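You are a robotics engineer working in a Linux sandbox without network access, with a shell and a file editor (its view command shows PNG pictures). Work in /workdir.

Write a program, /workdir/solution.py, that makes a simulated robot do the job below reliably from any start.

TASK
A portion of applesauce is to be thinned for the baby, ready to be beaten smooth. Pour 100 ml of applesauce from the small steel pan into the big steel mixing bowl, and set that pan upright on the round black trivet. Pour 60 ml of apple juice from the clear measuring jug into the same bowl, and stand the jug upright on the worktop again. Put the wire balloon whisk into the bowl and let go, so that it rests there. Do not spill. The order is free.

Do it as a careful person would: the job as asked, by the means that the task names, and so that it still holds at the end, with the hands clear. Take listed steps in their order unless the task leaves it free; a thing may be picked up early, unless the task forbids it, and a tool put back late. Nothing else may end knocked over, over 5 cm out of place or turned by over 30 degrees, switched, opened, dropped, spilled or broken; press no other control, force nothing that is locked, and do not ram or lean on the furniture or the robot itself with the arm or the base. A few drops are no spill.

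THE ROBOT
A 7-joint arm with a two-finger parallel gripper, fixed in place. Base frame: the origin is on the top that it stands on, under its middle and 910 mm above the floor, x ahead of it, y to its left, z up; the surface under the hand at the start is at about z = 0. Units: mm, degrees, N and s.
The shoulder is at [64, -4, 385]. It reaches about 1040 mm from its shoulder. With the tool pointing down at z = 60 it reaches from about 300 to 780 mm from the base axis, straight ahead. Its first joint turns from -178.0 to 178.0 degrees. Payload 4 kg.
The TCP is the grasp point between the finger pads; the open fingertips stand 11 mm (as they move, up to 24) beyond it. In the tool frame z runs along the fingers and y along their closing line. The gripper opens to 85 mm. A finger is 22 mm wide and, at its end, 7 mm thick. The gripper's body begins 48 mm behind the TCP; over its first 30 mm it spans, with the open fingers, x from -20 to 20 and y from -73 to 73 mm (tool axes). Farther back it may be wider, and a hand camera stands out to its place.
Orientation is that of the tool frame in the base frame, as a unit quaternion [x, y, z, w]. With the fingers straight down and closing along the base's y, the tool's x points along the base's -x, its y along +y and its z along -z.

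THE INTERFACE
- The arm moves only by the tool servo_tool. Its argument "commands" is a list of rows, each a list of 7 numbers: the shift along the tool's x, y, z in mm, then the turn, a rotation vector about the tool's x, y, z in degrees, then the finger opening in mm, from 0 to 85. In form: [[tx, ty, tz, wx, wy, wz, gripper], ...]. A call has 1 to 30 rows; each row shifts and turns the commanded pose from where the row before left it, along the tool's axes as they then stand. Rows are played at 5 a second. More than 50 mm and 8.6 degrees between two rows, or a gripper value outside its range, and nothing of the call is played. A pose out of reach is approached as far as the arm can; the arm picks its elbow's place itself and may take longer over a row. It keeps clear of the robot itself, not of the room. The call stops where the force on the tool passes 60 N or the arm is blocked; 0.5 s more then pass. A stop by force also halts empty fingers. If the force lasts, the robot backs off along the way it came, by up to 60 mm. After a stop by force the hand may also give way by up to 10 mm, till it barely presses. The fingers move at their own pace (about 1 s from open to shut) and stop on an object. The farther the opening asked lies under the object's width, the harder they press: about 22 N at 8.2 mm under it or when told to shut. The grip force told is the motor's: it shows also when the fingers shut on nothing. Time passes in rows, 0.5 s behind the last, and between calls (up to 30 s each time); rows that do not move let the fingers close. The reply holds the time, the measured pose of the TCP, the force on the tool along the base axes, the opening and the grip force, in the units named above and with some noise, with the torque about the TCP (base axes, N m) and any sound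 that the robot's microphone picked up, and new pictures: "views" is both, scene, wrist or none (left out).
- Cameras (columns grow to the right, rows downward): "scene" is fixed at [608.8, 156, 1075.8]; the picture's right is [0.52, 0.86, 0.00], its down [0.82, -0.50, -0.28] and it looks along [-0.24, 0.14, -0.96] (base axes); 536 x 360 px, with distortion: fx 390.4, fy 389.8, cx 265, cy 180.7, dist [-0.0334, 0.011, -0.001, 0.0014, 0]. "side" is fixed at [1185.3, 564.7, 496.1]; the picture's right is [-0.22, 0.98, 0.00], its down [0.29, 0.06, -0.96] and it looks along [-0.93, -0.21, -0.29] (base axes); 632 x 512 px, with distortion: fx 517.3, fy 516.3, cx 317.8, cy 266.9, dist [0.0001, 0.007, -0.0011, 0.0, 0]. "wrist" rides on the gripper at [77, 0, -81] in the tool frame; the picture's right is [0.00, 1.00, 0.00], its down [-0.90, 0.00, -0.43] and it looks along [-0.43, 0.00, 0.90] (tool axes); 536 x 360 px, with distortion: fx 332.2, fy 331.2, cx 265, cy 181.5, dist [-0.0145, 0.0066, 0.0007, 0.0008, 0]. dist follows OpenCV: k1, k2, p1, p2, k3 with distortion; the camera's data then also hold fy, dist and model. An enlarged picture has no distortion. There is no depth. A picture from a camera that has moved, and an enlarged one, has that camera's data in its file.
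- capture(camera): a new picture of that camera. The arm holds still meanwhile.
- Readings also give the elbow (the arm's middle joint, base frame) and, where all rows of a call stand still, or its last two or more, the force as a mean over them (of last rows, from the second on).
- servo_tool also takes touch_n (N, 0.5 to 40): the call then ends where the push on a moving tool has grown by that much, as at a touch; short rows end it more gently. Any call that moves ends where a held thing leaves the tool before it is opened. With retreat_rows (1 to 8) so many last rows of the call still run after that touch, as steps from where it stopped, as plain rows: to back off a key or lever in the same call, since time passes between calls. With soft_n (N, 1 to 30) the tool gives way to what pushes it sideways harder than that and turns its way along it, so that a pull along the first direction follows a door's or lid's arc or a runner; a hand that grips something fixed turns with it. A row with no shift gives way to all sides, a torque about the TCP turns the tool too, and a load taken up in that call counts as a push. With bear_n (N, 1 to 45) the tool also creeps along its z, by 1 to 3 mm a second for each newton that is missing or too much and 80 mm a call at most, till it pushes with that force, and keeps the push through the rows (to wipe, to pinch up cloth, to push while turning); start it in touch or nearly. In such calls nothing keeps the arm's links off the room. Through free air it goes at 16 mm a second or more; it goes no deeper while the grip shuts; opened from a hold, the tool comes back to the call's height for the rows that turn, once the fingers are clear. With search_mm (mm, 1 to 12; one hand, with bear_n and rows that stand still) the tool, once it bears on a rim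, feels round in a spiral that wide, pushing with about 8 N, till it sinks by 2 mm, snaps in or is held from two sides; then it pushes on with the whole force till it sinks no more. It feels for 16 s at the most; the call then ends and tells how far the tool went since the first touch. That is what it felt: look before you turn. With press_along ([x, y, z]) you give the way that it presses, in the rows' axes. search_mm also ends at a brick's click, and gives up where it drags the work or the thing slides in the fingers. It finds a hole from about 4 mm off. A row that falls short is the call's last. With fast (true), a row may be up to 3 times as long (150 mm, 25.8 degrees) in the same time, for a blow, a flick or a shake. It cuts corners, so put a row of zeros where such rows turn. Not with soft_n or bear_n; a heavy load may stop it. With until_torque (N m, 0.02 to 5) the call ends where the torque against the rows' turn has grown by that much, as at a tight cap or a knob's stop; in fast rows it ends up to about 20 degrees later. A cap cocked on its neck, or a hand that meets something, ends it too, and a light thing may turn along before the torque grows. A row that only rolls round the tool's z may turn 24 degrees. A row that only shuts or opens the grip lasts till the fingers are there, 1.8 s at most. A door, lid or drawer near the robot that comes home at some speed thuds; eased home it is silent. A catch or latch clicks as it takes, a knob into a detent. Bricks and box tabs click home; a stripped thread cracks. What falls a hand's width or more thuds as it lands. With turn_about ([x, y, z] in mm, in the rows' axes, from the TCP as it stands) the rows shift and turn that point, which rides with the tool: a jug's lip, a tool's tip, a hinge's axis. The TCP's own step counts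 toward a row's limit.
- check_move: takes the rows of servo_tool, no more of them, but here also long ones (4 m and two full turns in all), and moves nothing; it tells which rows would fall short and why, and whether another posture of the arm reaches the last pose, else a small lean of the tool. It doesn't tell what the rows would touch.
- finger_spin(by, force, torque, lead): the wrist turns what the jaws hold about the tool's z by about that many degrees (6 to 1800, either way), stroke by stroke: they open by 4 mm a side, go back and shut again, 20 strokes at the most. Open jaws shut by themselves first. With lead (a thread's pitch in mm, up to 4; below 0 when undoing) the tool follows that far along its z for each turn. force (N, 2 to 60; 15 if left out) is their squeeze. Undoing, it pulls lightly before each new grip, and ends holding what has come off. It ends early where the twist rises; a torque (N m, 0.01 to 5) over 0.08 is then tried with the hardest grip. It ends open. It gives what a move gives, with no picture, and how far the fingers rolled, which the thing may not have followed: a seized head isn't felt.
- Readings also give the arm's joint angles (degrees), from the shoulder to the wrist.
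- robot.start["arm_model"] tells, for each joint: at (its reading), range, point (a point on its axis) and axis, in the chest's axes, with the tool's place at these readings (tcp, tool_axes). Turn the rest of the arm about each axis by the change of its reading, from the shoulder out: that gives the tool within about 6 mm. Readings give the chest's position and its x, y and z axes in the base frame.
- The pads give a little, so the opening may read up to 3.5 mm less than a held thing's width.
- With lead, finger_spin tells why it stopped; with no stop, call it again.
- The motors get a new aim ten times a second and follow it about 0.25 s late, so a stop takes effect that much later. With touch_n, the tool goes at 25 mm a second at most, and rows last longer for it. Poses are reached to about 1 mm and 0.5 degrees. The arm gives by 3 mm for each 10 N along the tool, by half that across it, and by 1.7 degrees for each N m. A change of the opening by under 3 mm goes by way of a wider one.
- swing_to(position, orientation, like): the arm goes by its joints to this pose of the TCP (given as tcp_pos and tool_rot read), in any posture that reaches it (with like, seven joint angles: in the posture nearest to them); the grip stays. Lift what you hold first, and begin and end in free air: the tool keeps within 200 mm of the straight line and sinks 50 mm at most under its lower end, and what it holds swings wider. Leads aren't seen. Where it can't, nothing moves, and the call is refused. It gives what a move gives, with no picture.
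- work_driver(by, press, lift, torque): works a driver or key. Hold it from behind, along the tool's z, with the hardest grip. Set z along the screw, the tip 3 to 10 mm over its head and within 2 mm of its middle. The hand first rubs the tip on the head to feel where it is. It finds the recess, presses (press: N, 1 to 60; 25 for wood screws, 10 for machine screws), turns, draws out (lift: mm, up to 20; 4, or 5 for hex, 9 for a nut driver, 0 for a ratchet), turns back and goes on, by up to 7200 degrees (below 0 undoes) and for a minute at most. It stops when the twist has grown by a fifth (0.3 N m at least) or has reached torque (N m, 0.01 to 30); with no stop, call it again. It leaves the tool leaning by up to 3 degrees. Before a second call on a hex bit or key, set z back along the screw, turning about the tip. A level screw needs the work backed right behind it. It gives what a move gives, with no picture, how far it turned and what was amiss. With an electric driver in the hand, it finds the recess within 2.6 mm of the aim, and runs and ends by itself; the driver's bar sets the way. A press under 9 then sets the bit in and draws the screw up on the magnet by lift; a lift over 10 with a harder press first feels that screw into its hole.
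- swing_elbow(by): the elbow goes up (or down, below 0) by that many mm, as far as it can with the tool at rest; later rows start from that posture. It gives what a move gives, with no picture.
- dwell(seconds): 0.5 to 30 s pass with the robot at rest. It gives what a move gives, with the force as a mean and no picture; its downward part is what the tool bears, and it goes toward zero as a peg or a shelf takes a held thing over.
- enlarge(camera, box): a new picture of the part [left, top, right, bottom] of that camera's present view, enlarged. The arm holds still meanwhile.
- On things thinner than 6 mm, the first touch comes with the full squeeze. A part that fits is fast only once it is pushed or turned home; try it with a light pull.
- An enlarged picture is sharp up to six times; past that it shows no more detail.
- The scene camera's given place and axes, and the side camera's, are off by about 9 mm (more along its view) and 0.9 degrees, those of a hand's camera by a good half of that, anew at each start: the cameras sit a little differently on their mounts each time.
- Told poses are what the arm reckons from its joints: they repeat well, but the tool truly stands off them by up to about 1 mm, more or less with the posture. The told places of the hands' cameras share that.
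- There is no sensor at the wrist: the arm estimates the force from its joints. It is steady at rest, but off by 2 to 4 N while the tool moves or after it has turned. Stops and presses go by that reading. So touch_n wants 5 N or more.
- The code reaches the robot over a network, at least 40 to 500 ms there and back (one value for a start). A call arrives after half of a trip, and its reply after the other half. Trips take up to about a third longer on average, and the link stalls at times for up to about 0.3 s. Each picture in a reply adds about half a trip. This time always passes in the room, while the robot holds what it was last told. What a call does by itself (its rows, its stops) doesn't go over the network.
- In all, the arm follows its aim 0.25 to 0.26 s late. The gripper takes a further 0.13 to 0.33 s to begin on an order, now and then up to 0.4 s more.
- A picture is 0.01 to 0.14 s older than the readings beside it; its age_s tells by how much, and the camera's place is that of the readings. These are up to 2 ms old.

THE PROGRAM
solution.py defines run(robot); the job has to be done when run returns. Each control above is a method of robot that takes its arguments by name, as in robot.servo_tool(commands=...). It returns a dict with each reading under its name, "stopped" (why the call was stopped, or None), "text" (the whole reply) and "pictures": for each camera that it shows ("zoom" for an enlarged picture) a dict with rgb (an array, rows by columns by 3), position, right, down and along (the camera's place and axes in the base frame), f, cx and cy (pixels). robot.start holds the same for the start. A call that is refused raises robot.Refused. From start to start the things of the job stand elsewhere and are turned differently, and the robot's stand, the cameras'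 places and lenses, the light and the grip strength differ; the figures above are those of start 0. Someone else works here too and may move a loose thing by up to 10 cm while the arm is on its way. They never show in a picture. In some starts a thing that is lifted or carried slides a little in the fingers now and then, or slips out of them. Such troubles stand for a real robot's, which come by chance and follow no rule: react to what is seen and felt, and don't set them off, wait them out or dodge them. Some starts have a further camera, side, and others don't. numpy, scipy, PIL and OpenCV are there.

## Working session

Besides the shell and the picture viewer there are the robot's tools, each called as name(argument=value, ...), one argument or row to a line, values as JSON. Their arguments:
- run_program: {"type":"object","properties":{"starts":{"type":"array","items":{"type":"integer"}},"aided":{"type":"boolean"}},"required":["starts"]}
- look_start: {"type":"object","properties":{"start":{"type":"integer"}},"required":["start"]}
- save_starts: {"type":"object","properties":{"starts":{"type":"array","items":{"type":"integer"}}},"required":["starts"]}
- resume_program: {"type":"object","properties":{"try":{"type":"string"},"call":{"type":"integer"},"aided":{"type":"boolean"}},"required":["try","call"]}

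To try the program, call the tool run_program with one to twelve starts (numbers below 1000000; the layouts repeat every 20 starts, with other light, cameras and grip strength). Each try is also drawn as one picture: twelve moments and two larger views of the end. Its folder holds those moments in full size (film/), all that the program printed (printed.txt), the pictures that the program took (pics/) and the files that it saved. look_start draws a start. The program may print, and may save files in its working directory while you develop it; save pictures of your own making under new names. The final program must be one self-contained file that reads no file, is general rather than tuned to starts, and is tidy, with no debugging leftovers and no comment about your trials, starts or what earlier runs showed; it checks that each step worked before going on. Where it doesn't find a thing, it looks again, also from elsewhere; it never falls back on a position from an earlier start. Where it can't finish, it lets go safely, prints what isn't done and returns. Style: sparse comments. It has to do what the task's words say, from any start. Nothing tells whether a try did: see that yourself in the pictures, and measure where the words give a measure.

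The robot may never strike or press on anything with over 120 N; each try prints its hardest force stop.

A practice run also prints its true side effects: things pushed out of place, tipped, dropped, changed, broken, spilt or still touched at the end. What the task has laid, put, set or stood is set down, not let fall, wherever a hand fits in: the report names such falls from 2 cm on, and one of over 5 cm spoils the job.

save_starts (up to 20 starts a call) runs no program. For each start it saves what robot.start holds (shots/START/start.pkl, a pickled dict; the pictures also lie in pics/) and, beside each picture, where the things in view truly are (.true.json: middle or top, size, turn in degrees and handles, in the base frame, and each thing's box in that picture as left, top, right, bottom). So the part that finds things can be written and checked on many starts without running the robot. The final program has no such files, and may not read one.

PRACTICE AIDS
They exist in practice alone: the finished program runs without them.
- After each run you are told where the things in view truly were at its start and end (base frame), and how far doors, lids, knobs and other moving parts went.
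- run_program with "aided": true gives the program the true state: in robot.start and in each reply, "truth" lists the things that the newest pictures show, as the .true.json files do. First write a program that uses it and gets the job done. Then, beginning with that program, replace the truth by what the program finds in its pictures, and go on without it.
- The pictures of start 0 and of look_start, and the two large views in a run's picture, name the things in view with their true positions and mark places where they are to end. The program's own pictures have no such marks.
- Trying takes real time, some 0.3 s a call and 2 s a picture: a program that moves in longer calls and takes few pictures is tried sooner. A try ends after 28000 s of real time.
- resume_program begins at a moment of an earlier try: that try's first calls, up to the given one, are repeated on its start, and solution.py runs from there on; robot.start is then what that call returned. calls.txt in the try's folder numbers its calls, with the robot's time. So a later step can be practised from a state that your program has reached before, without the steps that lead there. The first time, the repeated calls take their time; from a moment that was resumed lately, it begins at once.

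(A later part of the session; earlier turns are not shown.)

```bash
cd /workdir; cat src/e_sight.py
```

```text
# ---------------------------------------------------------------- looking

class Sight:
    """Keeps track of where the things are."""
    SWEEP = (45, 0, 80, -40)

    def __init__(self, robot, arm):
        self.robot, self.arm = robot, arm
        self.mounts = {"wrist": np.eye(4), "scene": np.eye(4)}
        self.camera = inv(arm.tool) @ View(robot.start["pictures"]["wrist"]).told
        self.places = {}
        self.scene_calibrated = False

    def posts(self, *but):
        rows = [(*apply(T, (x, 0, top)), radius, low) for thing, T in self.places.items() if thing not in but
                for x, radius, low, top in thing.posts]
        return np.array(rows + [np.zeros(5)])

    def wrist_view(self, pic):
        view, half = View(pic, self.mounts["wrist"]), self.arm.gap / 2
        tip = np.interp(half, (0, 20, 42.5), (26, 24, 13))
        for side in (1, -1):
            for wide, ys, zs in ((12, (half - 1, half + 12), (tip, tip - 40)), (15, (half, half + 32), (tip - 40, -45))):
                view.hide(apply(self.arm.tool, [(x, side * y, z) for x in (-wide, wide) for y in ys for z in zs]))
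        return view

    def look(self):
        return self.wrist_view(self.arm.play([self.arm.pose], views="wrist")["pictures"]["wrist"])

    def overview(self):
        return View(self.robot.capture(camera="scene")["pictures"]["scene"], self.mounts["scene"])

    def closer(self, view, points):
        uv = view.project(points)
        box = np.r_[(uv.min(0) - 12).clip(0, view.size - 40), (uv.max(0) + 12).clip(40, view.size)]
        return self.wrist_view(self.robot.enlarge(camera="wrist", box=box.tolist())["pictures"]["zoom"])

    def aim(self, point, elevation, distance, side=0, roll=None):
        """Point the hand's camera at a place, as nearly in the wanted way as the arm allows."""
        arm, routes, dislike = self.arm, [], []
        rolls = range(-150, 151, 50) if roll is None else (roll, roll - 30, roll + 30)
        for steeper, aside, spin in product((0, 12, -12, 24, -24), (0, -25, 25), rolls):
            camera = (shift(*point) @ turn(Z, heading(point - arm.base) + side + aside)
                      @ turn(Y, 90 + elevation + steeper) @ turn(Z, -90 - spin) @ shift(z=-distance))
            tool = raised(camera @ inv(self.camera), 240)
            routes.append([arm.upright(tool), tool])
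            dislike.append(abs(steeper) / 8 + abs(aside) / 60 + abs(spin_between(arm.tool, tool)) / 300)
        best = routes[arm.choose(routes, self.posts(), dislike)]
        arm.swing(arm.follow([best], self.posts())[1][0])
        if arm.opening < 85:
            arm.fingers(85)

    def in_overview(self, thing, view):
        found = locate(thing, view, self.arm.base + (350, 250, 0), 650)
        return [T for T, fit in found if fit > 0.7 * thing.sure and T[0, 3] > 0
                and 200 < np.linalg.norm(T[:3, 3] - self.arm.base) < 1000]

    def guesses(self, thing):
        if thing in self.places:
            yield self.places[thing], 0
        for k, bearing in enumerate(self.SWEEP):
            side = (20, -20)[k % 2]
            yield from ((T, side) for T in self.in_overview(thing, self.overview()))
            spot = self.arm.base + 580 * toward(bearing)
            with suppress(Trouble):
                self.aim(spot, 75, 600)
                yield from ((T, side) for T, fit in locate(thing, self.look(), spot, 450, 2) if fit > 0.7 * thing.sure)

    def look_at(self, thing, middle, side):
        """The whisk may lie under the bowl's rim, so it is seen from the far side, with the bowl blanked out."""
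        if thing is not Whisk:
            self.aim(middle, thing.elevation, 420, side)
            return self.look()
        bowl = self.places[Bowl]
        self.aim(middle, 74, 350, side + heading(bowl[:3, 3] - middle) - heading(middle - self.arm.base))
        view = self.look()
        view.hide(apply(bowl, ring(Bowl.radius + 8, Bowl.height)))
        return view

    def footing(self, thing, T):
        on_trivet = thing is Pan and np.linalg.norm((T - self.places[Trivet])[:2, 3]) < 70
        return np.r_[T[:2, 3], Trivet.height * on_trivet]

    def home_in(self, thing, T, side):
        """Look at a likely place, and again wherever the thing shows, till it is seen well and in the middle."""
        for _ in range(3):
            middle = apply(T, thing.middle)
            view = self.look_at(thing, middle, side)
            T, fit = (locate(thing, view, self.footing(thing, T), 150) or [(T, 0)])[0]
            centred = np.linalg.norm(apply(T, thing.middle) - middle) < 45
            if centred and thing is Jug and fit > 0.7 * thing.sure:
                self.aim(apply(T, 110 * Z), 86, 300, side)
                T, fit = settle(thing, [view, self.look()], T)
            if centred and fit > thing.sure:
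                self.places[thing] = T
                return view
            if centred or fit < 0.7 * thing.sure:
                break
        raise Trouble(f"the {thing.name} is not there")

    def find(self, thing):
        """Look at a thing from close by, searching for it if it is not where it was last seen."""
        for T, side in self.guesses(thing):
            with suppress(Trouble):
                return self.home_in(thing, T, side)
        raise Lost(f"the {thing.name} was not found")

    def recheck(self, thing):
        T = thing.recheck(self.look(), self.places[thing])
        if T is None:
            raise Trouble(f"the {thing.name} is no longer where it was")
        self.places[thing] = T
        return T

    def survey(self):
        view = View(self.robot.start["pictures"]["scene"])
        for thing in (Bowl, Trivet, Pan, Jug, Whisk):
            for T in self.in_overview(thing, view)[:1]:
                self.places[thing] = T

    def fit_fingers(self, views):
        """Shift the hand's camera so that the dark, open fingers appear where they should."""
        brightest = np.log(np.max([view.smooth.mean(2) for view in views], 0) + 10)
        shifts = np.stack(np.meshgrid(*[np.arange(-18, 18.1, 1.5)] * 3), -1).reshape(-1, 1, 3)
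        view = views[0]
        view.correct(np.eye(4))
        outside, inside = (sample(brightest, view.project(apply(view.told @ inv(self.camera), np.concatenate(finger_outline(grow)))
                                                          - shifts @ view.axes.T)) for grow in (1.5, -1.5))
        self.mounts["wrist"] = shift(*shifts[(outside - inside).clip(-0.7, 0.7).mean(1).argmax(), 0])

    def calibrate_wrist(self):
        """Fit the hand camera's mount to the fingers and to the trivet as seen from three sides."""
        self.fit_fingers([View(self.robot.start["pictures"]["wrist"])])
        views = [self.find(Trivet)]
        tools, trivet = [self.arm.tool], self.places[Trivet]
        beside = trivet[:3, 3] + 130 * toward(heading(trivet[:3, 3] - self.arm.base) - 90)
        for way in ((trivet[:3, 3], 78, 320, 0, 0), (beside, 72, 520, 0, 110)):
            self.aim(*way)
            views.append(self.look())
            tools.append(self.arm.tool)
        self.fit_fingers(views)
        self.camera[:3, 3] = np.mean([(inv(tool) @ view.told)[:3, 3] for tool, view in zip(tools, views)], 0)
        fingers = [[apply(view.told @ inv(self.camera), c) for c in finger_outline()] for view in views]
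        for view in views:
            view.visible[5:-5, 5:-5] = 1

        def model(x):
            for view in views:
                view.correct(nudge(x))
            return [(view, Trivet.curves(view, shift(*x[6:]) @ trivet)) for view in views] + list(zip(views, fingers))

        x, _ = align(model, [6, 6, 6, 0.6, 0.6, 0.6, 10, 10], (12, 8, 5, 3, 2, 2), np.r_[self.mounts["wrist"][:3, 3], np.zeros(5)])
        parts = model(x)
        if min(support([part]) for part in parts[:3]) < 0.7 or support(parts[3:]) < 0.5:
            raise Trouble("the hand's camera could not be calibrated")
        self.mounts["wrist"], self.places[Trivet] = nudge(x), shift(*x[6:]) @ trivet

    def calibrate_scene(self):
        """Fit the scene camera's mount to the things just seen from close by."""
        view, things = self.overview(), [thing for thing in (Bowl, Trivet, Pan) if thing in self.places]
        offsets = [self.places[thing][:3, 3] - T[:3, 3] for thing in things
                   for T, fit in locate(thing, view, self.places[thing][:3, 3], 60, 1) if fit > thing.sure]

        def model(x):
            view.correct(nudge(x))
            return [(view, thing.curves(view, self.places[thing])) for thing in things]

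        starts = [np.r_[offset @ view.axes, 0, 0, 0] for offset in offsets + [np.zeros(3)]]
        x, _ = max((align(model, [20, 20, 20, 0.5, 0.5, 1], (4, 3, 2), start) for start in starts), key=lambda fit: fit[1])
        self.mounts["scene"], self.scene_calibrated = nudge(x), True

    def watch(self, thing):
        """Check on a round thing with both cameras while the hand is full; gives how far it has moved, or None."""
        views, old = [self.look(), self.overview()], self.places[thing]

        def evidence(T):
            return sum(support([(view, thing.curves(view, T))], 0.8) ** 2 for view in views) ** 0.5

        others = [refine(thing, views, T, (4, 3, 2))[0] for view in views for T, _ in locate(thing, view, old[:3, 3], 140, 2)]
        best = max(others + [old], key=evidence)
        if evidence(best) > max(0.42, evidence(old) + 0.12):
            self.places[thing] = best
            return apart(best, old)[0]
        return 0.0 if evidence(old) > 0.3 else None

    def fit_held(self, curves, views, extra=()):
        """Fit how the held thing has slid and sagged between the pads, and further parameters with the spreads extra.

        curves(view, T, parameters) are its edges at pose T. Gives the pose as seen and the parameters.
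        """
        tool, pose = self.arm.tool, self.arm.pose
        spread, best = [4, 1, 4, 1, 6, 1, *extra], (None, 0)

        def placed(x):
            return tool @ nudge(x) @ inv(tool) @ pose

        def model(x, views=views):
            return [(view, curves(view, placed(x), x[6:])) for view in views]

        for slide, sag in product((0, 6, 12), (0, -6, 6, -13, -20)):
            start = np.r_[-slide * tool[2, :3] * (1, 0, 1), sag * Y, np.zeros(len(extra))]
            x, _ = align(lambda x: model(x, views[:1]), spread, (14, 8, 5), start)
            best = max(best, align(model, spread, (5, 3, 2, 2), x), key=lambda item: item[1])
            if best[1] > 0.75:
                break
        x, fit = best
        if fit < 0.45:
            raise Trouble(f"the {self.arm.held.name} is not seen to sit well in the fingers")
        self.arm.grip = inv(placed(x[:6] * (1, 0, 1, 0, 1, 0))) @ tool
        return placed(x), x[6:]

    def held_pan(self):
        self.fit_held(lambda view, T, _: Pan.curves(view, T), [self.look()])

    def held_jug(self, volume, measure=False):
        """Fit the jug's pose in the fingers from its rim and the juice's edge; a tipped jug's juice can be measured."""
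        hollow, pose = Jug.hollow, self.arm.pose
        level = hollow.level(pose[2, :3], volume)
        wall = hollow.shore(pose[2, :3], level)[0]
        centre = (wall.min(0) + wall.max(0)) / 2
        centre += (level - pose[2, :3] @ centre) * pose[2, :3]
        rim, dry_floor = ring(Jug.radius, Jug.height, count=144)[28:-27], ring(47.5, hollow.floor, count=144)[42:-41]

        def curves(view, T, rise):
            wall, across = hollow.shore(T[2, :3], T[2, :3] @ centre + rise[0])
            return [apply(T, c) for c in [rim, wall] + measure * [dry_floor, across]]

        view = self.look()
        if not measure:
            return self.fit_held(curves, [view], [0.5])
        close = self.closer(view, apply(pose, wall))
        T, rise = self.fit_held(curves, [view, close], [5])
        rises = rise + np.arange(-3, 3, 0.04)
        colours = np.median(sample(close.smooth, close.project([curves(close, T, [r])[-1] for r in rises])), 1)
        change = np.linalg.norm(ndimage.gaussian_filter1d(colours, 3, axis=0, order=1), axis=1)
        outermost = np.flatnonzero((change == ndimage.maximum_filter1d(change, 9)) & (change > 0.5 * change.max()))[-1]
        return hollow.volume(T[2, :3], T[2, :3] @ centre + rises[outermost])

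    def sauce_in_bowl(self):
        """The sauce's volume from the width of its pool; None where it lies in an uneven heap."""
        bowl = self.places[Bowl]
        view = self.closer(self.look(), apply(bowl, ring(85, 20)))
        if not view.is_orange(apply(bowl, Bowl.shore(44))):
            return 0.0
        radii = np.arange(40, 90, 0.1)
        colours = sample(view.smooth, view.project(apply(bowl, [Bowl.shore(radius) for radius in radii])))
        orange = np.maximum.accumulate(colours[::-1] @ (1, 0, -1))[::-1]  # fills in the glints
        edge = radii[ndimage.gaussian_filter1d(orange, 4, axis=0, order=1).argmin(0)]
        circle = least_squares(lambda x: ring(1, 1) @ x - edge, np.median(edge) * Z, loss="cauchy", f_scale=0.3)
        return Bowl.volume(circle.x[2]) if np.median(np.abs(circle.fun)) < 0.42 else None
```

```bash
cd /workdir; cat src/f_job.py src/z_dev.py
```

```text
# ---------------------------------------------------------------- the job

def tipping(vessel, tilt):
    """The vessel tipped toward its spout, with the lip at the origin."""
    return turn(np.cross(Z, unit(vessel.lip * (1, 1, 0))), tilt) @ shift(*-vessel.lip)


def kept_at(vessel, tilt):
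    """What the vessel holds, level with its lip, at that tilt."""
    up = tipping(vessel, tilt)[2, :3]
    brink = unit(vessel.lip * (1, 1, 0)) * (vessel.hollow.radius + vessel.hollow.slope * vessel.height) + vessel.height * Z
    return vessel.hollow.volume(up, up @ brink)


def tilt_keeping(vessel, volume):
    return brentq(lambda tilt: kept_at(vessel, tilt) - max(volume, 1), 0, 90)


class Job:
    CARRY_HEIGHT = 170
    SAUCE_ONSET, SAUCE_PER_DEGREE = 44, 6.5
    JUICE_REST, JUICE_LEAD = 56, -2.5

    def __init__(self, robot):
        self.robot = robot
        self.arm = Arm(robot)
        self.sight = Sight(robot, self.arm)
        self.places = self.sight.places
        self.taken_from, self.taken_by = None, None
        self.sauce_in_bowl, self.sauce_tilt = 0.0, self.SAUCE_ONSET
        self.juice_before, self.juice_left, self.lead = None, None, self.JUICE_LEAD

    def approach(self, tool):
        ready = tool @ shift(z=-90)
        return [self.arm.upright(tool), raised(ready, 200), ready, tool]

    @staticmethod
    def retreat(tool):
        back = tool @ shift(z=-70)
        return [back, raised(back, 200)]

    def handling(self, tools):
        return self.approach(tools[0]) + list(tools[1:]) + self.retreat(tools[-1])

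    def take(self, thing, grip):
        arm = self.arm
        if not self.sight.scene_calibrated:
            self.sight.calibrate_scene()
        route = self.approach(self.places[thing] @ grip.tool)
        arm.swing(arm.posture(route[0][None])[0])
        arm.travel(route[1:-1], 35, 8)
        T = self.sight.recheck(thing)
        arm.opening = grip.opening
        arm.move(T @ grip.tool @ shift(z=-55), speed=8)
        T = self.sight.recheck(thing)
        if arm.move(T @ grip.tool, speed=10, touch_n=15)["stopped"]:
            raise Trouble(f"the fingers met something on their way to the {thing.name}")
        arm.fingers(0)
        if not grip.gaps[0] < arm.gap < grip.gaps[1]:
            arm.fingers(grip.opening)
            raise Trouble(f"the fingers missed the {thing.name}")
        arm.held, arm.grip, arm.least_gap = thing, inv(T) @ arm.tool, grip.gaps[0]
        self.taken_from, self.taken_by = T, grip

    def lift(self):
        self.arm.move(shift(z=30) @ self.arm.pose, speed=8)
        self.check_hold()
        if not self.held_well():
            raise Trouble(f"the {self.arm.held.name} slid in the fingers")
        self.arm.move(self.hoisted(self.taken_from), speed=14, rate=3)

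    def hoisted(self, T):
        """The held thing at carrying height, drawn in as far as the arm needs to get it there."""
        wrist = apply(T @ self.arm.grip, -310 * Z) * (1, 1, 0) - self.arm.base
        return shift(*-unit(wrist) * max(0, np.linalg.norm(wrist) - 665)) @ raised(T, self.CARRY_HEIGHT)

    def check_hold(self):
        if self.arm.held is Pan:
            self.sight.held_pan()
        elif self.arm.held is Jug:
            self.sight.held_jug(self.juice_left)

    def held_well(self):
        slide, sag = apart(self.arm.grip, self.taken_by.tool)
        return slide < self.taken_by.leeway and sag < 15

    def carry(self, *route):
        self.arm.carry(route, self.sight.posts(self.arm.held))

    def set_down(self, T):
        """Lower the held vessel until it bears, which also rights it if it has sagged in the fingers."""
        arm = self.arm
        for _ in range(3):
            arm.move(shift(z=-2) @ T, speed=4, rate=2, touch_n=9)
            if arm.pose[2, 3] < T[2, 3] + 6:
                break
        self.let_go()

    def let_go(self):
        arm = self.arm
        self.places[arm.held] = arm.pose
        arm.held, arm.grip = None, np.eye(4)
        arm.fingers(self.taken_by.opening)
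        self.withdraw()

    def withdraw(self):
        arm = self.arm
        if arm.tool[2, 3] < 235:
            back, above = self.retreat(arm.tool)
            with suppress(Short):
                arm.play(arm.path(arm.tool, back, 15, 8) + arm.path(back, above, 40, 8))
            with suppress(Short):
                arm.move(arm.upright(arm.tool))

    def over_bowl(self, vessel, yaw, tilt):
        """The vessel's pose for pouring; the lip comes down as the foot swings clear of the bowl's rim."""
        x, y, _ = self.places[Bowl][:3, 3]
        ahead = vessel.lip_ahead * unit(vessel.lip * (1, 1, 0))
        return standing(x, y, yaw, np.interp(tilt, *vessel.lip_heights)) @ shift(*ahead) @ tipping(vessel, tilt)

    def tilting(self, vessel, yaw, first, last, rate):
        return [self.over_bowl(vessel, yaw, t) for t in np.linspace(first, last, int(abs(last - first) / rate) + 2)[1:]]

    def bring_to_bowl(self, vessel, most):
        """Carry the vessel upright over the bowl, from a side that lets it tip that far; gives its yaw."""
        yaws = np.arange(-180, 180, 10)
        routes = [[raised(self.over_bowl(vessel, yaw, 0), self.CARRY_HEIGHT)]
                  + [self.over_bowl(vessel, yaw, tilt) for tilt in (0, most / 2, most)] for yaw in yaws]
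        cost = self.arm.follow(routes, self.sight.posts(vessel))[0]
        cost = cost + 0.2 * (np.roll(cost, 1) + np.roll(cost, -1)).clip(0, 30)
        if cost.min() >= Arm.BLOCKED:
            raise Trouble(f"the arm cannot tip the {vessel.name} over the bowl")
        self.carry(routes[cost.argmin()][0])
        return yaws[cost.argmin()]

    def arrive(self, target, bring):
        """Bring the held thing over a target until the target is seen to be still there."""
        for _ in range(4):
            result = bring()
            self.check_hold()
            moved = self.sight.watch(target)
            if moved is None:
                self.carry(raised(self.taken_from, self.CARRY_HEIGHT))
                if self.sight.watch(target) == 0:
                    return bring()
            elif moved < 6:
                return result
        raise Trouble(f"the {target.name} is not seen where it should be")

    # ---- applesauce

    def room_for(self, thing, T):
        x, radius, low, _ = np.transpose(thing.posts)
        side, above = gap_to_posts(apply(T, np.c_[x, 0 * x, low]), self.sight.posts(thing))
        return np.maximum(side - radius[:, None], above).min()

    def swivel(self, angle):
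        """The pan's poses as it turns where it stands, edged outward if its handle has to pass the robot's stand."""
        T = self.places[Pan]
        out = T[:3, 3] - self.arm.base
        turned = np.array([T @ turn(Z, angle * k) for k in np.linspace(0, 1, 12)])
        ends = np.linalg.norm(apply(turned, [222 * X])[:, 0] - self.arm.base, axis=1)
        push = max(0, 255 - ends.min()) * (ends.min() < ends[0] - 1)
        return np.r_[[T], shift(*push * unit(out)) @ turned]

    def turn_pan(self, angle):
        """Turn the pan on the worktop by that angle, or by as much of it as one grip allows."""
        options = [(grip, self.swivel(angle * share)) for share in (1, 0.75, 0.5) for grip in PAN_PINCH]
        routes = [self.handling(way[::2] @ grip.tool) for grip, way in options]
        grip, way = options[self.arm.choose(routes, self.sight.posts(Pan), np.repeat((0, 20, 22), 2))]
        self.take(Pan, grip)
        way = [self.arm.pose, *way[1:]]
        shares = np.linspace(0, 1, int(apart(way[1], way[2])[1] / 3.5) + 2)[1:]
        self.arm.play([T for a, b in zip(way, way[1:]) for T in between(a, b, spin_between(a, b), shares)])
        self.let_go()

    def take_pan(self):
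        for _ in range(4):
            self.sight.find(Pan)
            least = min(10, self.room_for(Pan, self.places[Pan]) - 1)
            bearing = heading(self.places[Bowl][:3, 3] - self.arm.base)
            options, routes = [], []
            for angle in range(-270, 271, 15):
                way = self.swivel(angle)
                if all(self.room_for(Pan, T) > least for T in way):
                    for yaw in (bearing - 75, bearing - 95):
                        onward = [raised(T, self.CARRY_HEIGHT) for T in (way[-1], self.over_bowl(Pan, yaw, 0))]
                        onward += [self.over_bowl(Pan, yaw, tilt) for tilt in (34, 68)]
                        routes.append(self.approach(way[-1] @ PAN_GRIP.tool) + [T @ PAN_GRIP.tool for T in onward])
                        options.append((angle, way))
            dislike = [14 * (angle != 0) + abs(angle) / 25 + apart(way[0], way[-1])[0] / 3 for angle, way in options]
            angle = options[self.arm.choose(routes, self.sight.posts(Pan), dislike)][0]
            if angle == 0:
                self.take(Pan, PAN_GRIP)
                return self.lift()
            self.turn_pan(angle)
        raise Trouble("the pan's handle stays out of reach")

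    def sauce_bout(self, yaw, tilt):
        arm = self.arm
        arm.play(arm.path(arm.pose, self.over_bowl(Pan, yaw, 0), 20, 3, grip=arm.grip) + self.tilting(Pan, yaw, 0, 30, 5))
        self.check_hold()
        self.sauce_tilt, self.sauce_in_bowl = tilt, None
        arm.play(arm.path(arm.pose, self.over_bowl(Pan, yaw, 30), 20, 3, grip=arm.grip) + self.tilting(Pan, yaw, 30, tilt, 2))
        arm.play([arm.pose] * 20 + self.tilting(Pan, yaw, tilt, 30, 5))
        arm.play(self.tilting(Pan, yaw, 30, 0, 5))

    def measure_sauce(self):
        self.sauce_in_bowl = self.sight.sauce_in_bowl()
        print(f"applesauce in the bowl: {self.sauce_in_bowl:.0f} ml")

    def enough_sauce(self):
        return self.sauce_in_bowl > SAUCE_ML - 4

    def pour_sauce(self):
        """Pour in bouts, each a little steeper than the last, for as long as the grip stays good."""
        while not self.enough_sauce() and self.held_well():
            yaw = self.arrive(Bowl, lambda: self.bring_to_bowl(Pan, 68))
            tilt = self.sauce_tilt + min((SAUCE_ML - self.sauce_in_bowl) / self.SAUCE_PER_DEGREE, 6)
            if tilt > 72:
                raise Trouble("too little applesauce comes out")
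            self.sauce_bout(yaw, tilt)
            self.arm.move(self.over_bowl(Pan, yaw, 0) @ shift(-45, 80, 10), speed=20, rate=3)
            self.measure_sauce()
            self.check_hold()

    def bring_to_trivet(self):
        x, y, _ = self.places[Trivet][:3, 3]
        poses = [standing(x, y, yaw, Trivet.height) for yaw in range(-180, 180, 8)]
        routes = [[raised(T, self.CARRY_HEIGHT), T] for T in poses]
        jug = self.places.get(Jug, np.eye(4))[:2, 3]
        dislike = [max(0, 400 - np.linalg.norm(apply(T, 220 * X)[:2] - jug)) / 20 for T in poses]
        best = self.arm.choose(routes, self.sight.posts(Pan, Trivet), dislike)
        self.carry(routes[best][0])
        return poses[best]

    def applesauce(self):
        self.sight.find(Bowl)
        if self.sauce_in_bowl is None:
            self.measure_sauce()
        self.take_pan()
        self.pour_sauce()
        self.arm.move(raised(self.arm.pose, self.CARRY_HEIGHT), speed=20)
        T = self.arrive(Trivet, self.bring_to_trivet)
        self.arm.move(shift(z=40) @ T, speed=22)
        self.check_hold()
        self.set_down(T)
        self.sight.find(Pan)
        self.sight.watch(Trivet)
        if np.linalg.norm((self.places[Pan] - self.places[Trivet])[:2, 3]) > 20:
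            raise Trouble("the pan does not stand in the middle of the trivet")
        if not self.enough_sauce():
            raise Trouble("the pan needs a fresh grip")

    # ---- apple juice

    def jug_spots(self):
        """Free places for the jug, among the job's other things and so on the same stretch of worktop."""
        hull = cv2.convexHull(np.float32([T[:2, 3] for T in self.places.values()]))
        jug, bowl = self.places[Jug][:3, 3], self.places[Bowl][:3, 3]
        spots = level_grid(jug, 20, 15).reshape(-1, 3)
        spots = spots[[cv2.pointPolygonTest(hull, (float(x), float(y)), True) > 0 for x, y, _ in spots]]
        room = gap_to_posts(spots, self.sight.posts(Jug))[0].min(1) - Jug.radius
        cost = (np.linalg.norm(spots - bowl, axis=1) + 0.4 * np.linalg.norm(spots - jug, axis=1) + 3 * (45 - room).clip(0)
                + (np.linalg.norm(spots - self.arm.base, axis=1) - 680).clip(0))
        return [spots[k] for k in np.argsort(cost) if room[k] > 15][:1] + [jug]

    def turn_jug(self, spot, wanted):
        """Pinch the jug by its rim and move it, just clear of the worktop, so that its handle comes within reach."""
        T, posts = self.places[Jug], self.sight.posts(Jug)
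        now = heading(T[:, 0])
        reach = self.arm.follow([self.approach(T @ grip.tool) for grip in JUG_PINCH], posts)[0]
        short = wrap(wanted - now)
        angles = [full - np.copysign(less, full) for full in (short, short - np.copysign(360, short))
                  for less in (0, 20, 40, 60, 90, 120) if less <= abs(full) + 20 and abs(full) - less < 170]
        options = []
        for angle in angles:
            way = between(T, standing(*spot[:2], now + angle), angle, np.linspace(0, 1, 11))
            if min(self.room_for(Jug, step) for step in way) >= min(8, self.room_for(Jug, T) - 1):
                options += [(grip, angle, way) for grip, cost in zip(JUG_PINCH, reach) if cost < Arm.BLOCKED]
        if not options:
            return False
        cost, _ = self.arm.follow([self.handling(way[::2] @ grip.tool) for grip, _, way in options], posts)
        cost += [(wrap(now + angle - wanted) / 25) ** 2 + 5 * (1 + grip.tool[2, 2]) for grip, angle, _ in options]
        if cost.min() >= Arm.BLOCKED:
            return False
        grip, angle, way = options[cost.argmin()]
        self.take(Jug, grip)
        self.arm.move(shift(z=14) @ self.arm.pose, speed=5)
        self.arm.move(shift(z=14) @ way[-1], speed=14, rate=5, spin=angle)
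        self.set_down(way[-1])
        return True

    def take_jug(self):
        for attempt in range(5):
            view = self.sight.find(Jug)
            T = self.places[Jug]
            if self.juice_left is None:
                self.juice_left = juice_standing(view, T)
            tool = T @ JUG_GRIP.tool
            cost, _ = self.arm.follow([self.approach(tool) + [shift(z=40) @ tool]], self.sight.posts(Jug))
            if cost[0] < 8 + 8 * attempt:
                self.take(Jug, JUG_GRIP)
                return self.lift()
            if not any(self.turn_jug(spot, heading(self.arm.base - spot)) for spot in self.jug_spots()):
                break
        raise Trouble("the jug's handle stays out of reach")

    def measure_juice(self, yaw):
        """Measure what is left, once it lies still, with the jug tipped a little short of pouring."""
        arm, rest = self.arm, self.over_bowl(Jug, yaw, self.JUICE_REST)
        arm.play(arm.path(arm.pose, rest, 8, 1.5, grip=arm.grip) + [rest] * 12)
        self.juice_left = self.sight.held_jug(self.juice_left, measure=True)
        self.juice_before = self.juice_before or self.juice_left

    def juice_missing(self):
        return JUICE_ML - (self.juice_before or self.juice_left) + self.juice_left

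    def juice_bout(self, yaw):
        """Tip the jug to where it keeps the right amount; lead learns how much further that is than reckoned."""
        arm, rest, missing, before = self.arm, self.JUICE_REST, self.juice_missing(), self.juice_left
        self.juice_left -= 0.72 * missing if missing > 25 else missing
        tilt = tilt_keeping(Jug, self.juice_left) + self.lead
        arm.play(arm.path(arm.pose, self.over_bowl(Jug, yaw, rest), 10, 2, grip=arm.grip)
                 + self.tilting(Jug, yaw, rest, tilt - 6, 2) + self.tilting(Jug, yaw, tilt - 6, tilt, 0.8))
        arm.play([arm.pose] * 15 + self.tilting(Jug, yaw, tilt, rest + 3, 3))
        self.measure_juice(yaw)
        print(f"apple juice in the bowl: {self.juice_before - self.juice_left:.0f} ml")
        lacked = tilt - self.lead - tilt_keeping(Jug, self.juice_left)
        self.lead += 0.25 if before - self.juice_left < 1.5 else np.clip(lacked / 2, -0.4, 0.2)

    def pour_juice(self):
        arm, rest = self.arm, self.JUICE_REST
        yaw = self.arrive(Bowl, lambda: self.bring_to_bowl(Jug, 84))
        arm.play(arm.path(arm.pose, self.over_bowl(Jug, yaw, 0), 20, 3, grip=arm.grip) + self.tilting(Jug, yaw, 0, rest - 15, 4))
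        self.check_hold()
        self.measure_juice(yaw)
        while self.juice_missing() > 3 and self.held_well() and self.lead < 1:
            self.juice_bout(yaw)
        arm.play(arm.path(arm.pose, self.over_bowl(Jug, yaw, rest), 10, 2, grip=arm.grip) + self.tilting(Jug, yaw, rest, 0, 4))
        self.check_hold()

    def apple_juice(self):
        self.sight.find(Bowl)
        self.take_jug()
        if self.juice_missing() > 4:
            self.pour_juice()
        poses = [standing(*spot[:2], yaw) for spot in self.jug_spots() for yaw in range(-180, 180, 12)]
        routes = [[self.hoisted(T), shift(z=40) @ T, T] for T in poses]
        best = self.arm.choose(routes, self.sight.posts(Jug), 30 * (np.arange(len(poses)) // 30))
        self.carry(*routes[best][:2])
        self.check_hold()
        self.set_down(poses[best])
        self.sight.find(Jug)
        if self.juice_missing() > 4:
            raise Trouble("the jug needs a fresh grip")

    # ---- whisk

    def in_bowl(self, yaw):
        """The whisk leaning in the bowl, with its handle on the rim."""
        x, y, _ = self.places[Bowl][:3, 3]
        return standing(x, y, yaw) @ shift(-54, 0, 95) @ turn(Y, 39) @ shift(z=-20)

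    def bring_whisk(self):
        poses = [self.in_bowl(yaw) for yaw in range(-180, 180, 15)]
        routes = [[shift(z=130) @ T, T] for T in poses]
        best = self.arm.choose(routes, self.sight.posts(Whisk, Bowl))
        self.carry(routes[best][0])
        return poses[best]

    def whisk(self):
        self.sight.find(Bowl)
        self.sight.find(Whisk)
        T = self.places[Whisk]
        options = [(grip, self.in_bowl(heading(T[:, 0]) + angle)) for grip in WHISK_GRIPS for angle in (-90, -45, 0, 45, 90)]
        routes = [self.approach(T @ grip.tool) + [raised(T, self.CARRY_HEIGHT) @ grip.tool, shift(z=130) @ goal @ grip.tool]
                  for grip, goal in options]
        dislike = [grip.tool[2, 3] / 4 - grip.tool[0, 3] / 40 + 5 * abs(grip.tool[1, 2]) for grip, _ in options]
        self.take(Whisk, options[self.arm.choose(routes, self.sight.posts(Whisk), dislike)][0])
        self.lift()
        T = self.arrive(Bowl, self.bring_whisk)
        self.arm.move(shift(z=30) @ T, speed=15, rate=3)
        self.arm.move(shift(z=3) @ T, speed=4, touch_n=6)
        self.let_go()
        self.sight.aim(apply(T, (-60, 0, 20)), 86, 350)
        self.sight.look()

    # ---- the whole

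    def put_back(self):
        arm = self.arm
        here = standing(*arm.pose[:2, 3], spin_between(np.eye(4), arm.pose), self.taken_from[2, 3])
        if apart(arm.pose, here)[0] < 45:
            return self.set_down(here)
        arm.move(raised(here, max(arm.pose[2, 3], self.CARRY_HEIGHT)), speed=20, rate=4)
        self.carry(self.hoisted(self.taken_from), shift(z=50) @ self.taken_from)
        self.set_down(self.taken_from)

    def recover(self):
        """Put back whatever is held and clear the hand."""
        for _ in range(4):
            with suppress(Trouble, self.robot.Refused):
                return self.put_back() if self.arm.held else self.withdraw()

    def attempt(self, step, tries=7):
        for _ in range(tries):
            try:
                step()
                return True
            except (Trouble, self.robot.Refused) as trouble:
                print(f"{step.__name__}: {trouble}")
                self.recover()
                if isinstance(trouble, Lost):
                    break
        return False

    def run(self):
        self.sight.survey()
        if not self.attempt(self.sight.calibrate_wrist):
            return print("Not done: anything")
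        for step in (self.applesauce, self.apple_juice, self.whisk):
            if not self.attempt(step):
                print(f"Not done: {step.__name__}")


def juice_standing(view, T):
    """The volume of juice in the standing jug, from the height of its edge."""
    def fit(z):
        return support([(view, [apply(T, Jug.hollow.shore(Z, z)[0])])])

    heights = np.arange(13, 80, 0.5)
    return Jug.hollow.volume(Z, heights[ndimage.gaussian_filter1d([fit(z) for z in heights], 3).argmax()])


def run(robot):
    Job(robot).run()


# ================================================================ development only
import sys, pickle, time, traceback
np.set_printoptions(precision=1, suppress=True, linewidth=220)
_NAMES = {Bowl: 'steel mixing bowl', Pan: 'milk pan', Jug: 'measuring jug', Whisk: 'whisk', Trivet: 'trivet'}
_KNOWN = ('time', 'tcp_pos', 'tool_rot', 'ft_force', 'mean force', 'torque', 'finger_gap', 'grip_force', 'joint angles', 'elbow', 'chest position', 'chest axes', "joints allow a turn about the tool's z of")


class Spy:
    def __init__(s, robot):
        s.robot, s.start, s.Refused = robot, robot.start, robot.Refused
        s.log = [('start', robot.start)]
        s.n, s.t, s.truth, s.job = 0, 0, {}, None
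        s.note(robot.start)

    def note(s, r):
        s.t = r.get('time', s.t)
        for t in r.get('truth', []):
            if 'top' in t:
                t = dict(t, centre=t['top'][:2] + [9])
            old = s.truth.get(t['name'])
            held = s.job and s.job.arm.held and _NAMES[s.job.arm.held] == t['name']
            c = lambda t: np.array(t.get('centre', t.get('top')), float)
            if old and not held and np.linalg.norm(c(t) - c(old)) > 2.5:
                print(f"    !! #{s.n} t{s.t:.0f} {t['name']} moved {c(old)} {old.get('yaw')} -> {c(t)} {t.get('yaw')} tilt {t.get('tilt')}")
            s.truth[t['name']] = dict(t, at=s.n)

    def __getattr__(s, name):
        def call(**k):
            r = getattr(s.robot, name)(**k)
            s.n += 1
            s.note(r)
            who = '>'.join(f.name for f in traceback.extract_stack() if f.name not in ('call', 'wrapped', 'play', 'run', 'attempt', '<module>', 'main', '<lambda>') and 'run_' not in f.name)
            a = s.job.arm if s.job else None
            s.log.append((who, dict(r, n=s.n, call=name, args=k, grip=a and a.grip.copy(), held=a and a.held and a.held.name,
                                    mounts=s.job and dict(s.job.sight.mounts), places=s.job and {t.name: T for t, T in s.job.places.items()})))
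            extra = [l for l in r['text'].split('\n') if l.split(':')[0] not in _KNOWN and 'pics/' not in l and l.strip()]
            if r.get('stopped') or name != 'swing_elbow' and any('heard' in l or 'reach' in l for l in extra):
                print(f"    #{s.n} t{s.t:.0f} {who[-40:]}: {r.get('stopped')} {[l[:110] for l in extra if 'stopped' not in l]} F{r.get('ft_force')}")
            return r
        return call

    def error(s, thing, T):
        t = s.truth.get(_NAMES[thing])
        if not t:
            return ''
        c = np.array(t.get('centre', t.get('top')), float)
        mid = {Pan: (75.5, -4, 49), Jug: (15, 0, 73), Bowl: (0, 0, 63), Trivet: (0, 0, 9), Whisk: (0, 0, 27)}[thing]
        return (f"err {apply(T, mid) - c} yaw {0 if thing.round else wrap(heading(T[:, 0]) - t['yaw']):.1f} tilt {tilt_of(T):.1f}/{t.get('tilt')}"
                + (f" (old {s.n - t['at']})" if t['at'] != s.n else ''))


def trace(spy, owner, name, tell):
    plain = getattr(owner, name)

    def wrapped(*a, **k):
        t0 = time.process_time()
        out = plain(*a, **k)
        print(f"  #{spy.n} t{spy.t:.0f} cpu{time.process_time() - t0:.1f} {name} {tell(out, *a, **k)} q{spy.job.arm.q.round().astype(int)}", flush=True)
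        return out
    setattr(owner, name, wrapped)


def make_job(spy):
    return Job(spy)


def run(robot):
    real, sys.stdout = sys.stdout, open('out.txt', 'w')
    spy = Spy(robot)
    try:
        job = spy.job = make_job(spy)
        S, A = job.sight, job.arm
        trace(spy, S, 'find', lambda o, th, *a, **k: f"{th.name} {spy.error(th, S.places[th])}")
        trace(spy, S, 'recheck', lambda o, th: f"{th.name} {spy.error(th, S.places[th])}")
        trace(spy, S, 'watch', lambda o, th: f"{th.name} {o} {spy.error(th, S.places[th])}")
        trace(spy, S, 'fit_held', lambda o, *a, **k: f"{o} {spy.error(A.held, A.pose)} gap {A.gap}")
        trace(spy, S, 'calibrate_scene', lambda o: f"{S.mounts['scene'][:3, 3]}")
        trace(spy, S, 'sauce_in_bowl', lambda o, *a: f"{o}")
        trace(spy, job, 'take', lambda o, th, g: f"{th.name} pitch {np.degrees(np.arcsin(-g.tool[2, 2])):.0f} {spy.error(th, A.pose)} gap {A.gap} F {spy.log[-1][1].get('grip_force')}")
        trace(spy, job, 'let_go', lambda o, *a: '')
        trace(spy, job, 'bring_to_bowl', lambda o, *a: f"{o}")
        job.run()
    except Exception:
        traceback.print_exc(file=sys.stdout)
    print('end', spy.n, spy.t)
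    sys.stdout.close()
    sys.stdout = real
    pickle.dump(spy.log, open('log.pkl', 'wb'))
    print(''.join(l for l in open('out.txt') if not l.startswith('  '))[-900:])
```

```bash
cd /workdir/dev; cat ed.py; cat lib.py; cat t30.py; cat all.sh; cat sim.py; cat o.sh; ls ../runs | tail -50 | tr '\n' ' '
```

```text
def sub(path, old, new, n=1):
    s=open(path).read(); assert s.count(old)==n,(path,old,s.count(old)); open(path,'w').write(s.replace(old,new))
def between(path, first, last, new):
    """replace from the start of first up to (not including) last"""
    s=open(path).read(); assert s.count(first)==1,(first,s.count(first)); i=s.index(first); j=s.index(last,i+1) if last else len(s)
    open(path,'w').write(s[:i]+new+s[j:])
A,B,C,D,E_,F,DEV=['/workdir/src/'+x for x in ('a_head.py','b_shapes.py','c_view.py','d_arm.py','e_sight.py','f_job.py','z_dev.py')]
import glob,pickle,time,sys,json
sys.path.insert(0,'/workdir/dev')
for _f in sorted(glob.glob('/workdir/src/[a-y]_*.py')): exec(compile(open(_f).read(),_f,'exec'))
from mont import mont
np.set_printoptions(precision=2, suppress=True, linewidth=200)
NAMES={Bowl:'steel mixing bowl',Pan:'milk pan',Jug:'measuring jug',Whisk:'whisk',Trivet:'trivet'}
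def true_pose(things, th):
    t=[t for t in things if t['name']==NAMES[th]]
    if not t: return None
    t=t[0]; c=t.get('centre',t.get('top'))
    return standing(c[0],c[1],t['yaw'])@shift(*-np.array({Pan:[75.5,-4,0],Jug:[15,0,0]}.get(th,[0,0,0])))
def log(run): return pickle.load(open(f'/workdir/runs/{run}/log.pkl','rb'))
def err(T,G,th):
    return np.r_[T[:2,3]-G[:2,3], 0 if th.round else wrap(heading(T[:,0])-heading(G[:,0]))]
def overlay(v,curves,up=1,col=(0,255,0),im=None):
    if im is None: im=cv2.resize(np.ascontiguousarray(v.rgb[...,::-1]).astype(np.uint8),None,fx=up,fy=up,interpolation=cv2.INTER_CUBIC)
    for c in curves:
        for u in ((v.project(c)+.5)*up-.5):
            if 0<=u[0]<im.shape[1]-1 and 0<=u[1]<im.shape[0]-1: cv2.circle(im,(int(round(u[0])),int(round(u[1]))),1,col,-1)
    return im
def ov(v,th,T,**k): return overlay(v,[apply(T,c) for c in th.outline(apply(inv(T),v.eye))],**k)

def wview(r,cam='wrist'):
    return View(r['pictures'][cam],r['mounts']['wrist' if cam=='zoom' else cam])
def pics(run,cam='wrist',who=''):
    return [(w,r) for w,r in log(run)[1:] if cam in r.get('pictures',{}) and who in w]
def bgr(r,cam='wrist'): return np.ascontiguousarray(r['pictures'][cam]['rgb'][...,::-1])
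class FakeArm:
    def __init__(s,r):
        s.tool=shift(*r['tcp_pos']); s.tool[:3,:3]=Rot.from_quat(r['tool_rot']).as_matrix(); s.gap=r['finger_gap']; s.grip=r['grip'] if r.get('grip') is not None else np.eye(4); s.base=np.array([64,-4,0.])
        s.held={t.name:t for t in NAMES}.get(r.get('held'))
    pose=Arm.pose
def sight_at(r):
    S=Sight.__new__(Sight); S.arm=FakeArm(r); S.mounts=dict(r['mounts']); S.places={t:r['places'][t.name] for t in NAMES if t.name in r['places']}
    if 'wrist' in r.get('pictures',{}): S.look=lambda:S.wrist_view(r['pictures']['wrist'])
    return S
from lib import *
import os
D=pickle.load(open('/tmp/whisk.pkl','rb'))
for d in ((0,0,0),(20,0,0),(-20,0,0),(40,0,0),(-40,0,0),(70,0,0),(-70,0,0),(0,10,0),(0,-15,0),(0,40,0),(0,-60,0),(0,60,0),(10,0,15)):
    print(d,''.join('.' if Whisk.recheck(sight_at(r).look(),r['places']['whisk']@standing(*d)) is None else 'Y' for run,r in D))
ims=[]
for d in sorted(glob.glob('/workdir/runs/017*')):
    for w,r in pics(os.path.basename(d),who='whisk>look'):
        ims.append(bgr(r)); t=[t for t in r['truth'] if t['name']=='whisk'][0]; b=r['places']['mixing bowl'][:3,3]
        print(d[-3:],t,apply(inv(standing(*b[:2],t['yaw'])),t['centre']),heading(r['places']['whisk'][:,0]).round())
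ims+= [0*ims[0]]*(12-len(ims))
cv2.imwrite('/tmp/m.png',np.vstack([np.hstack(ims[k:k+4]) for k in (0,4,8)]))
export OMP_NUM_THREADS=1 OPENBLAS_NUM_THREADS=1; cd /workdir/dev
(python3 sim.py 0 1 2 3 4 5 6 7 8 9 > /tmp/a.txt & python3 sim.py 10 11 12 13 14 15 16 17 18 19 > /tmp/b.txt; wait); cat /tmp/a.txt /tmp/b.txt | sed 's/  */ /g' | cut -c1-250
# kinematic stand-in for the robot, with perception replaced by the truth
from lib import *
import io,contextlib
class Fake:
    class Refused(Exception): pass
    def __init__(s,st,W):
        s.start=st; s.ch=Chain(st); s.q=np.array(st['joint angles'],float)[None]; p,R,_,_=s.ch.forward(s.q); s.T=shift(*p[0]); s.T[:3,:3]=R[0]; s.t=0; s.gap=85; s.want=21; s.slack=99; s.Q=[]
    def rep(s):
        p,R,_,_=s.ch.forward(s.q)
        return {'tcp_pos':p[0],'tool_rot':Rot.from_matrix(R[0]).as_quat(),'joint angles':s.q[0],'finger_gap':s.gap,'grip_force':20,'stopped':None}
    def servo_tool(s,commands,**k):
        for r in commands:
            assert np.linalg.norm(r[:3])<=50 and np.linalg.norm(r[3:6])<=8.6, r
            s.T=s.T@nudge(np.array(r)); s.q,m,_=s.ch.inverse(s.q,s.T[None]); s.gap=r[6] or s.want; s.Q.append(s.q[0])
        s.t+=len(commands)/5+.8
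        return s.rep()
    def swing_to(s,position,orientation,like):
        s.q=np.array(like,float)[None]; p,R,_,_=s.ch.forward(s.q); s.T=shift(*p[0]); s.T[:3,:3]=R[0]; s.t+=5
        return s.rep()
def simulate(st,W,verbose=False):
    r=Fake(st,W); j=globals().get('make_job',Job)(r); S=j.sight; notes=[]
    S.survey=lambda:S.places.update(W)
    def find(th): S.look_at(th,apply(S.places[th],th.middle),0); S.places[th]=standing(*S.places[th][:2,3],heading(S.places[th][:,0]),S.footing(th,S.places[th])[2]); th is Jug and S.aim(apply(S.places[th],110*Z),86,300,0)
    S.find=find
    def calibrate_wrist():
        find(Trivet); t=W[Trivet][:3,3]; S.aim(t,78,320,0,0); S.aim(t+130*toward(heading(t-j.arm.base)-90),72,520,0,110)
    S.calibrate_wrist=calibrate_wrist
    S.calibrate_scene=S.held_pan=lambda *a:None
    class V: hide=lambda *a:None
    S.look=V
    S.watch=lambda th:0.; S.held_jug=lambda v,measure=False:v; S.sauce_in_bowl=lambda:100
    for th in NAMES: th.recheck=staticmethod(lambda v,T:T)
    import lib; lib.juice_standing=lambda v,T:150
    take=j.take
    def take2(th,g):
        r.want=np.mean(g.gaps); take(th,g); notes.append(f"{th.name[0].upper()}{np.degrees(np.arcsin(-g.tool[2,2])):.0f}@{heading(j.arm.pose[:,0]):.0f}"+(str(j.arm.q.round().astype(int)) if verbose else ''))
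    j.take=take2
    lg=j.let_go
    def lg2(): notes.append(f"put{j.arm.pose[:2,3].round().astype(int) if j.arm.held is Jug else ''}@{heading(j.arm.pose[:,0]):.0f}"+(str(j.arm.q.round().astype(int)) if verbose else '')); lg()
    j.let_go=lg2
    bb=j.bring_to_bowl
    def bb2(v,m): y=bb(v,m); notes.append(f'pour{y}'); return y
    j.bring_to_bowl=bb2
    o=io.StringIO()
    with contextlib.redirect_stdout(o):
        try: j.run()
        except Trouble as e: print('CRASH',e)
    bad=[l for l in o.getvalue().split('\n') if l and 'in the bowl:' not in l and not l.startswith('Done')]
    return f"{r.t:.0f}s J3max{np.abs(r.Q)[10:,2].max():.0f} "+' '.join(notes),bad
def layout(s):
    st=pickle.load(open(f'../shots/{s%20}/start.pkl','rb')); tr=json.load(open(f'../shots/{s%20}/pics/000_scene.true.json'))['things']
    return st,{th:true_pose(tr,th) for th in NAMES}
import os
if os.environ.get('X'): exec(open(os.environ['X']).read())
if __name__=='__main__':
    for s in (map(int,sys.argv[1:]) if sys.argv[1:] else range(20)):
        t=time.time(); print(s,*simulate(*layout(s),len(sys.argv) in (2,3,4)),round(time.time()-t))
#!/bin/bash
# o.sh run [grep -v pattern]
for d in /workdir/runs/$1; do echo "== $d"; grep -vE "${2:-zzzz}" $d/out.txt | sed -E 's/  */ /g; s/\[ /[/g; s/ cpu[0-9.]*//; s/ tilt 0.0\/0//; s/ yaw 0.0//; s/\. /  /g; s/  */ /g' | { [ -n "$Q" ] && cat || sed -E 's/ q\[.*//'; } | cut -c1-190; done
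011_start0 011_start4 011_start5 011_start7 012_start7 013_start7 014_start7 016_start1 016_start11 016_start13 016_start16 016_start24 016_start4 016_start44 016_start64 017_start102 017_start103 017_start105 017_start108 017_start109 017_start110 017_start112 017_start114 017_start115 017_start117 017_start118 017_start119 018_start102 018_start103 018_start105 018_start108 018_start109 018_start110 018_start112 018_start114 018_start117 018_start118 019_start102 019_start110 019_start112 019_start114 019_start117 019_start118 020_start102 020_start105 020_start110 020_start112 020_start114 020_start117 020_start118 
```

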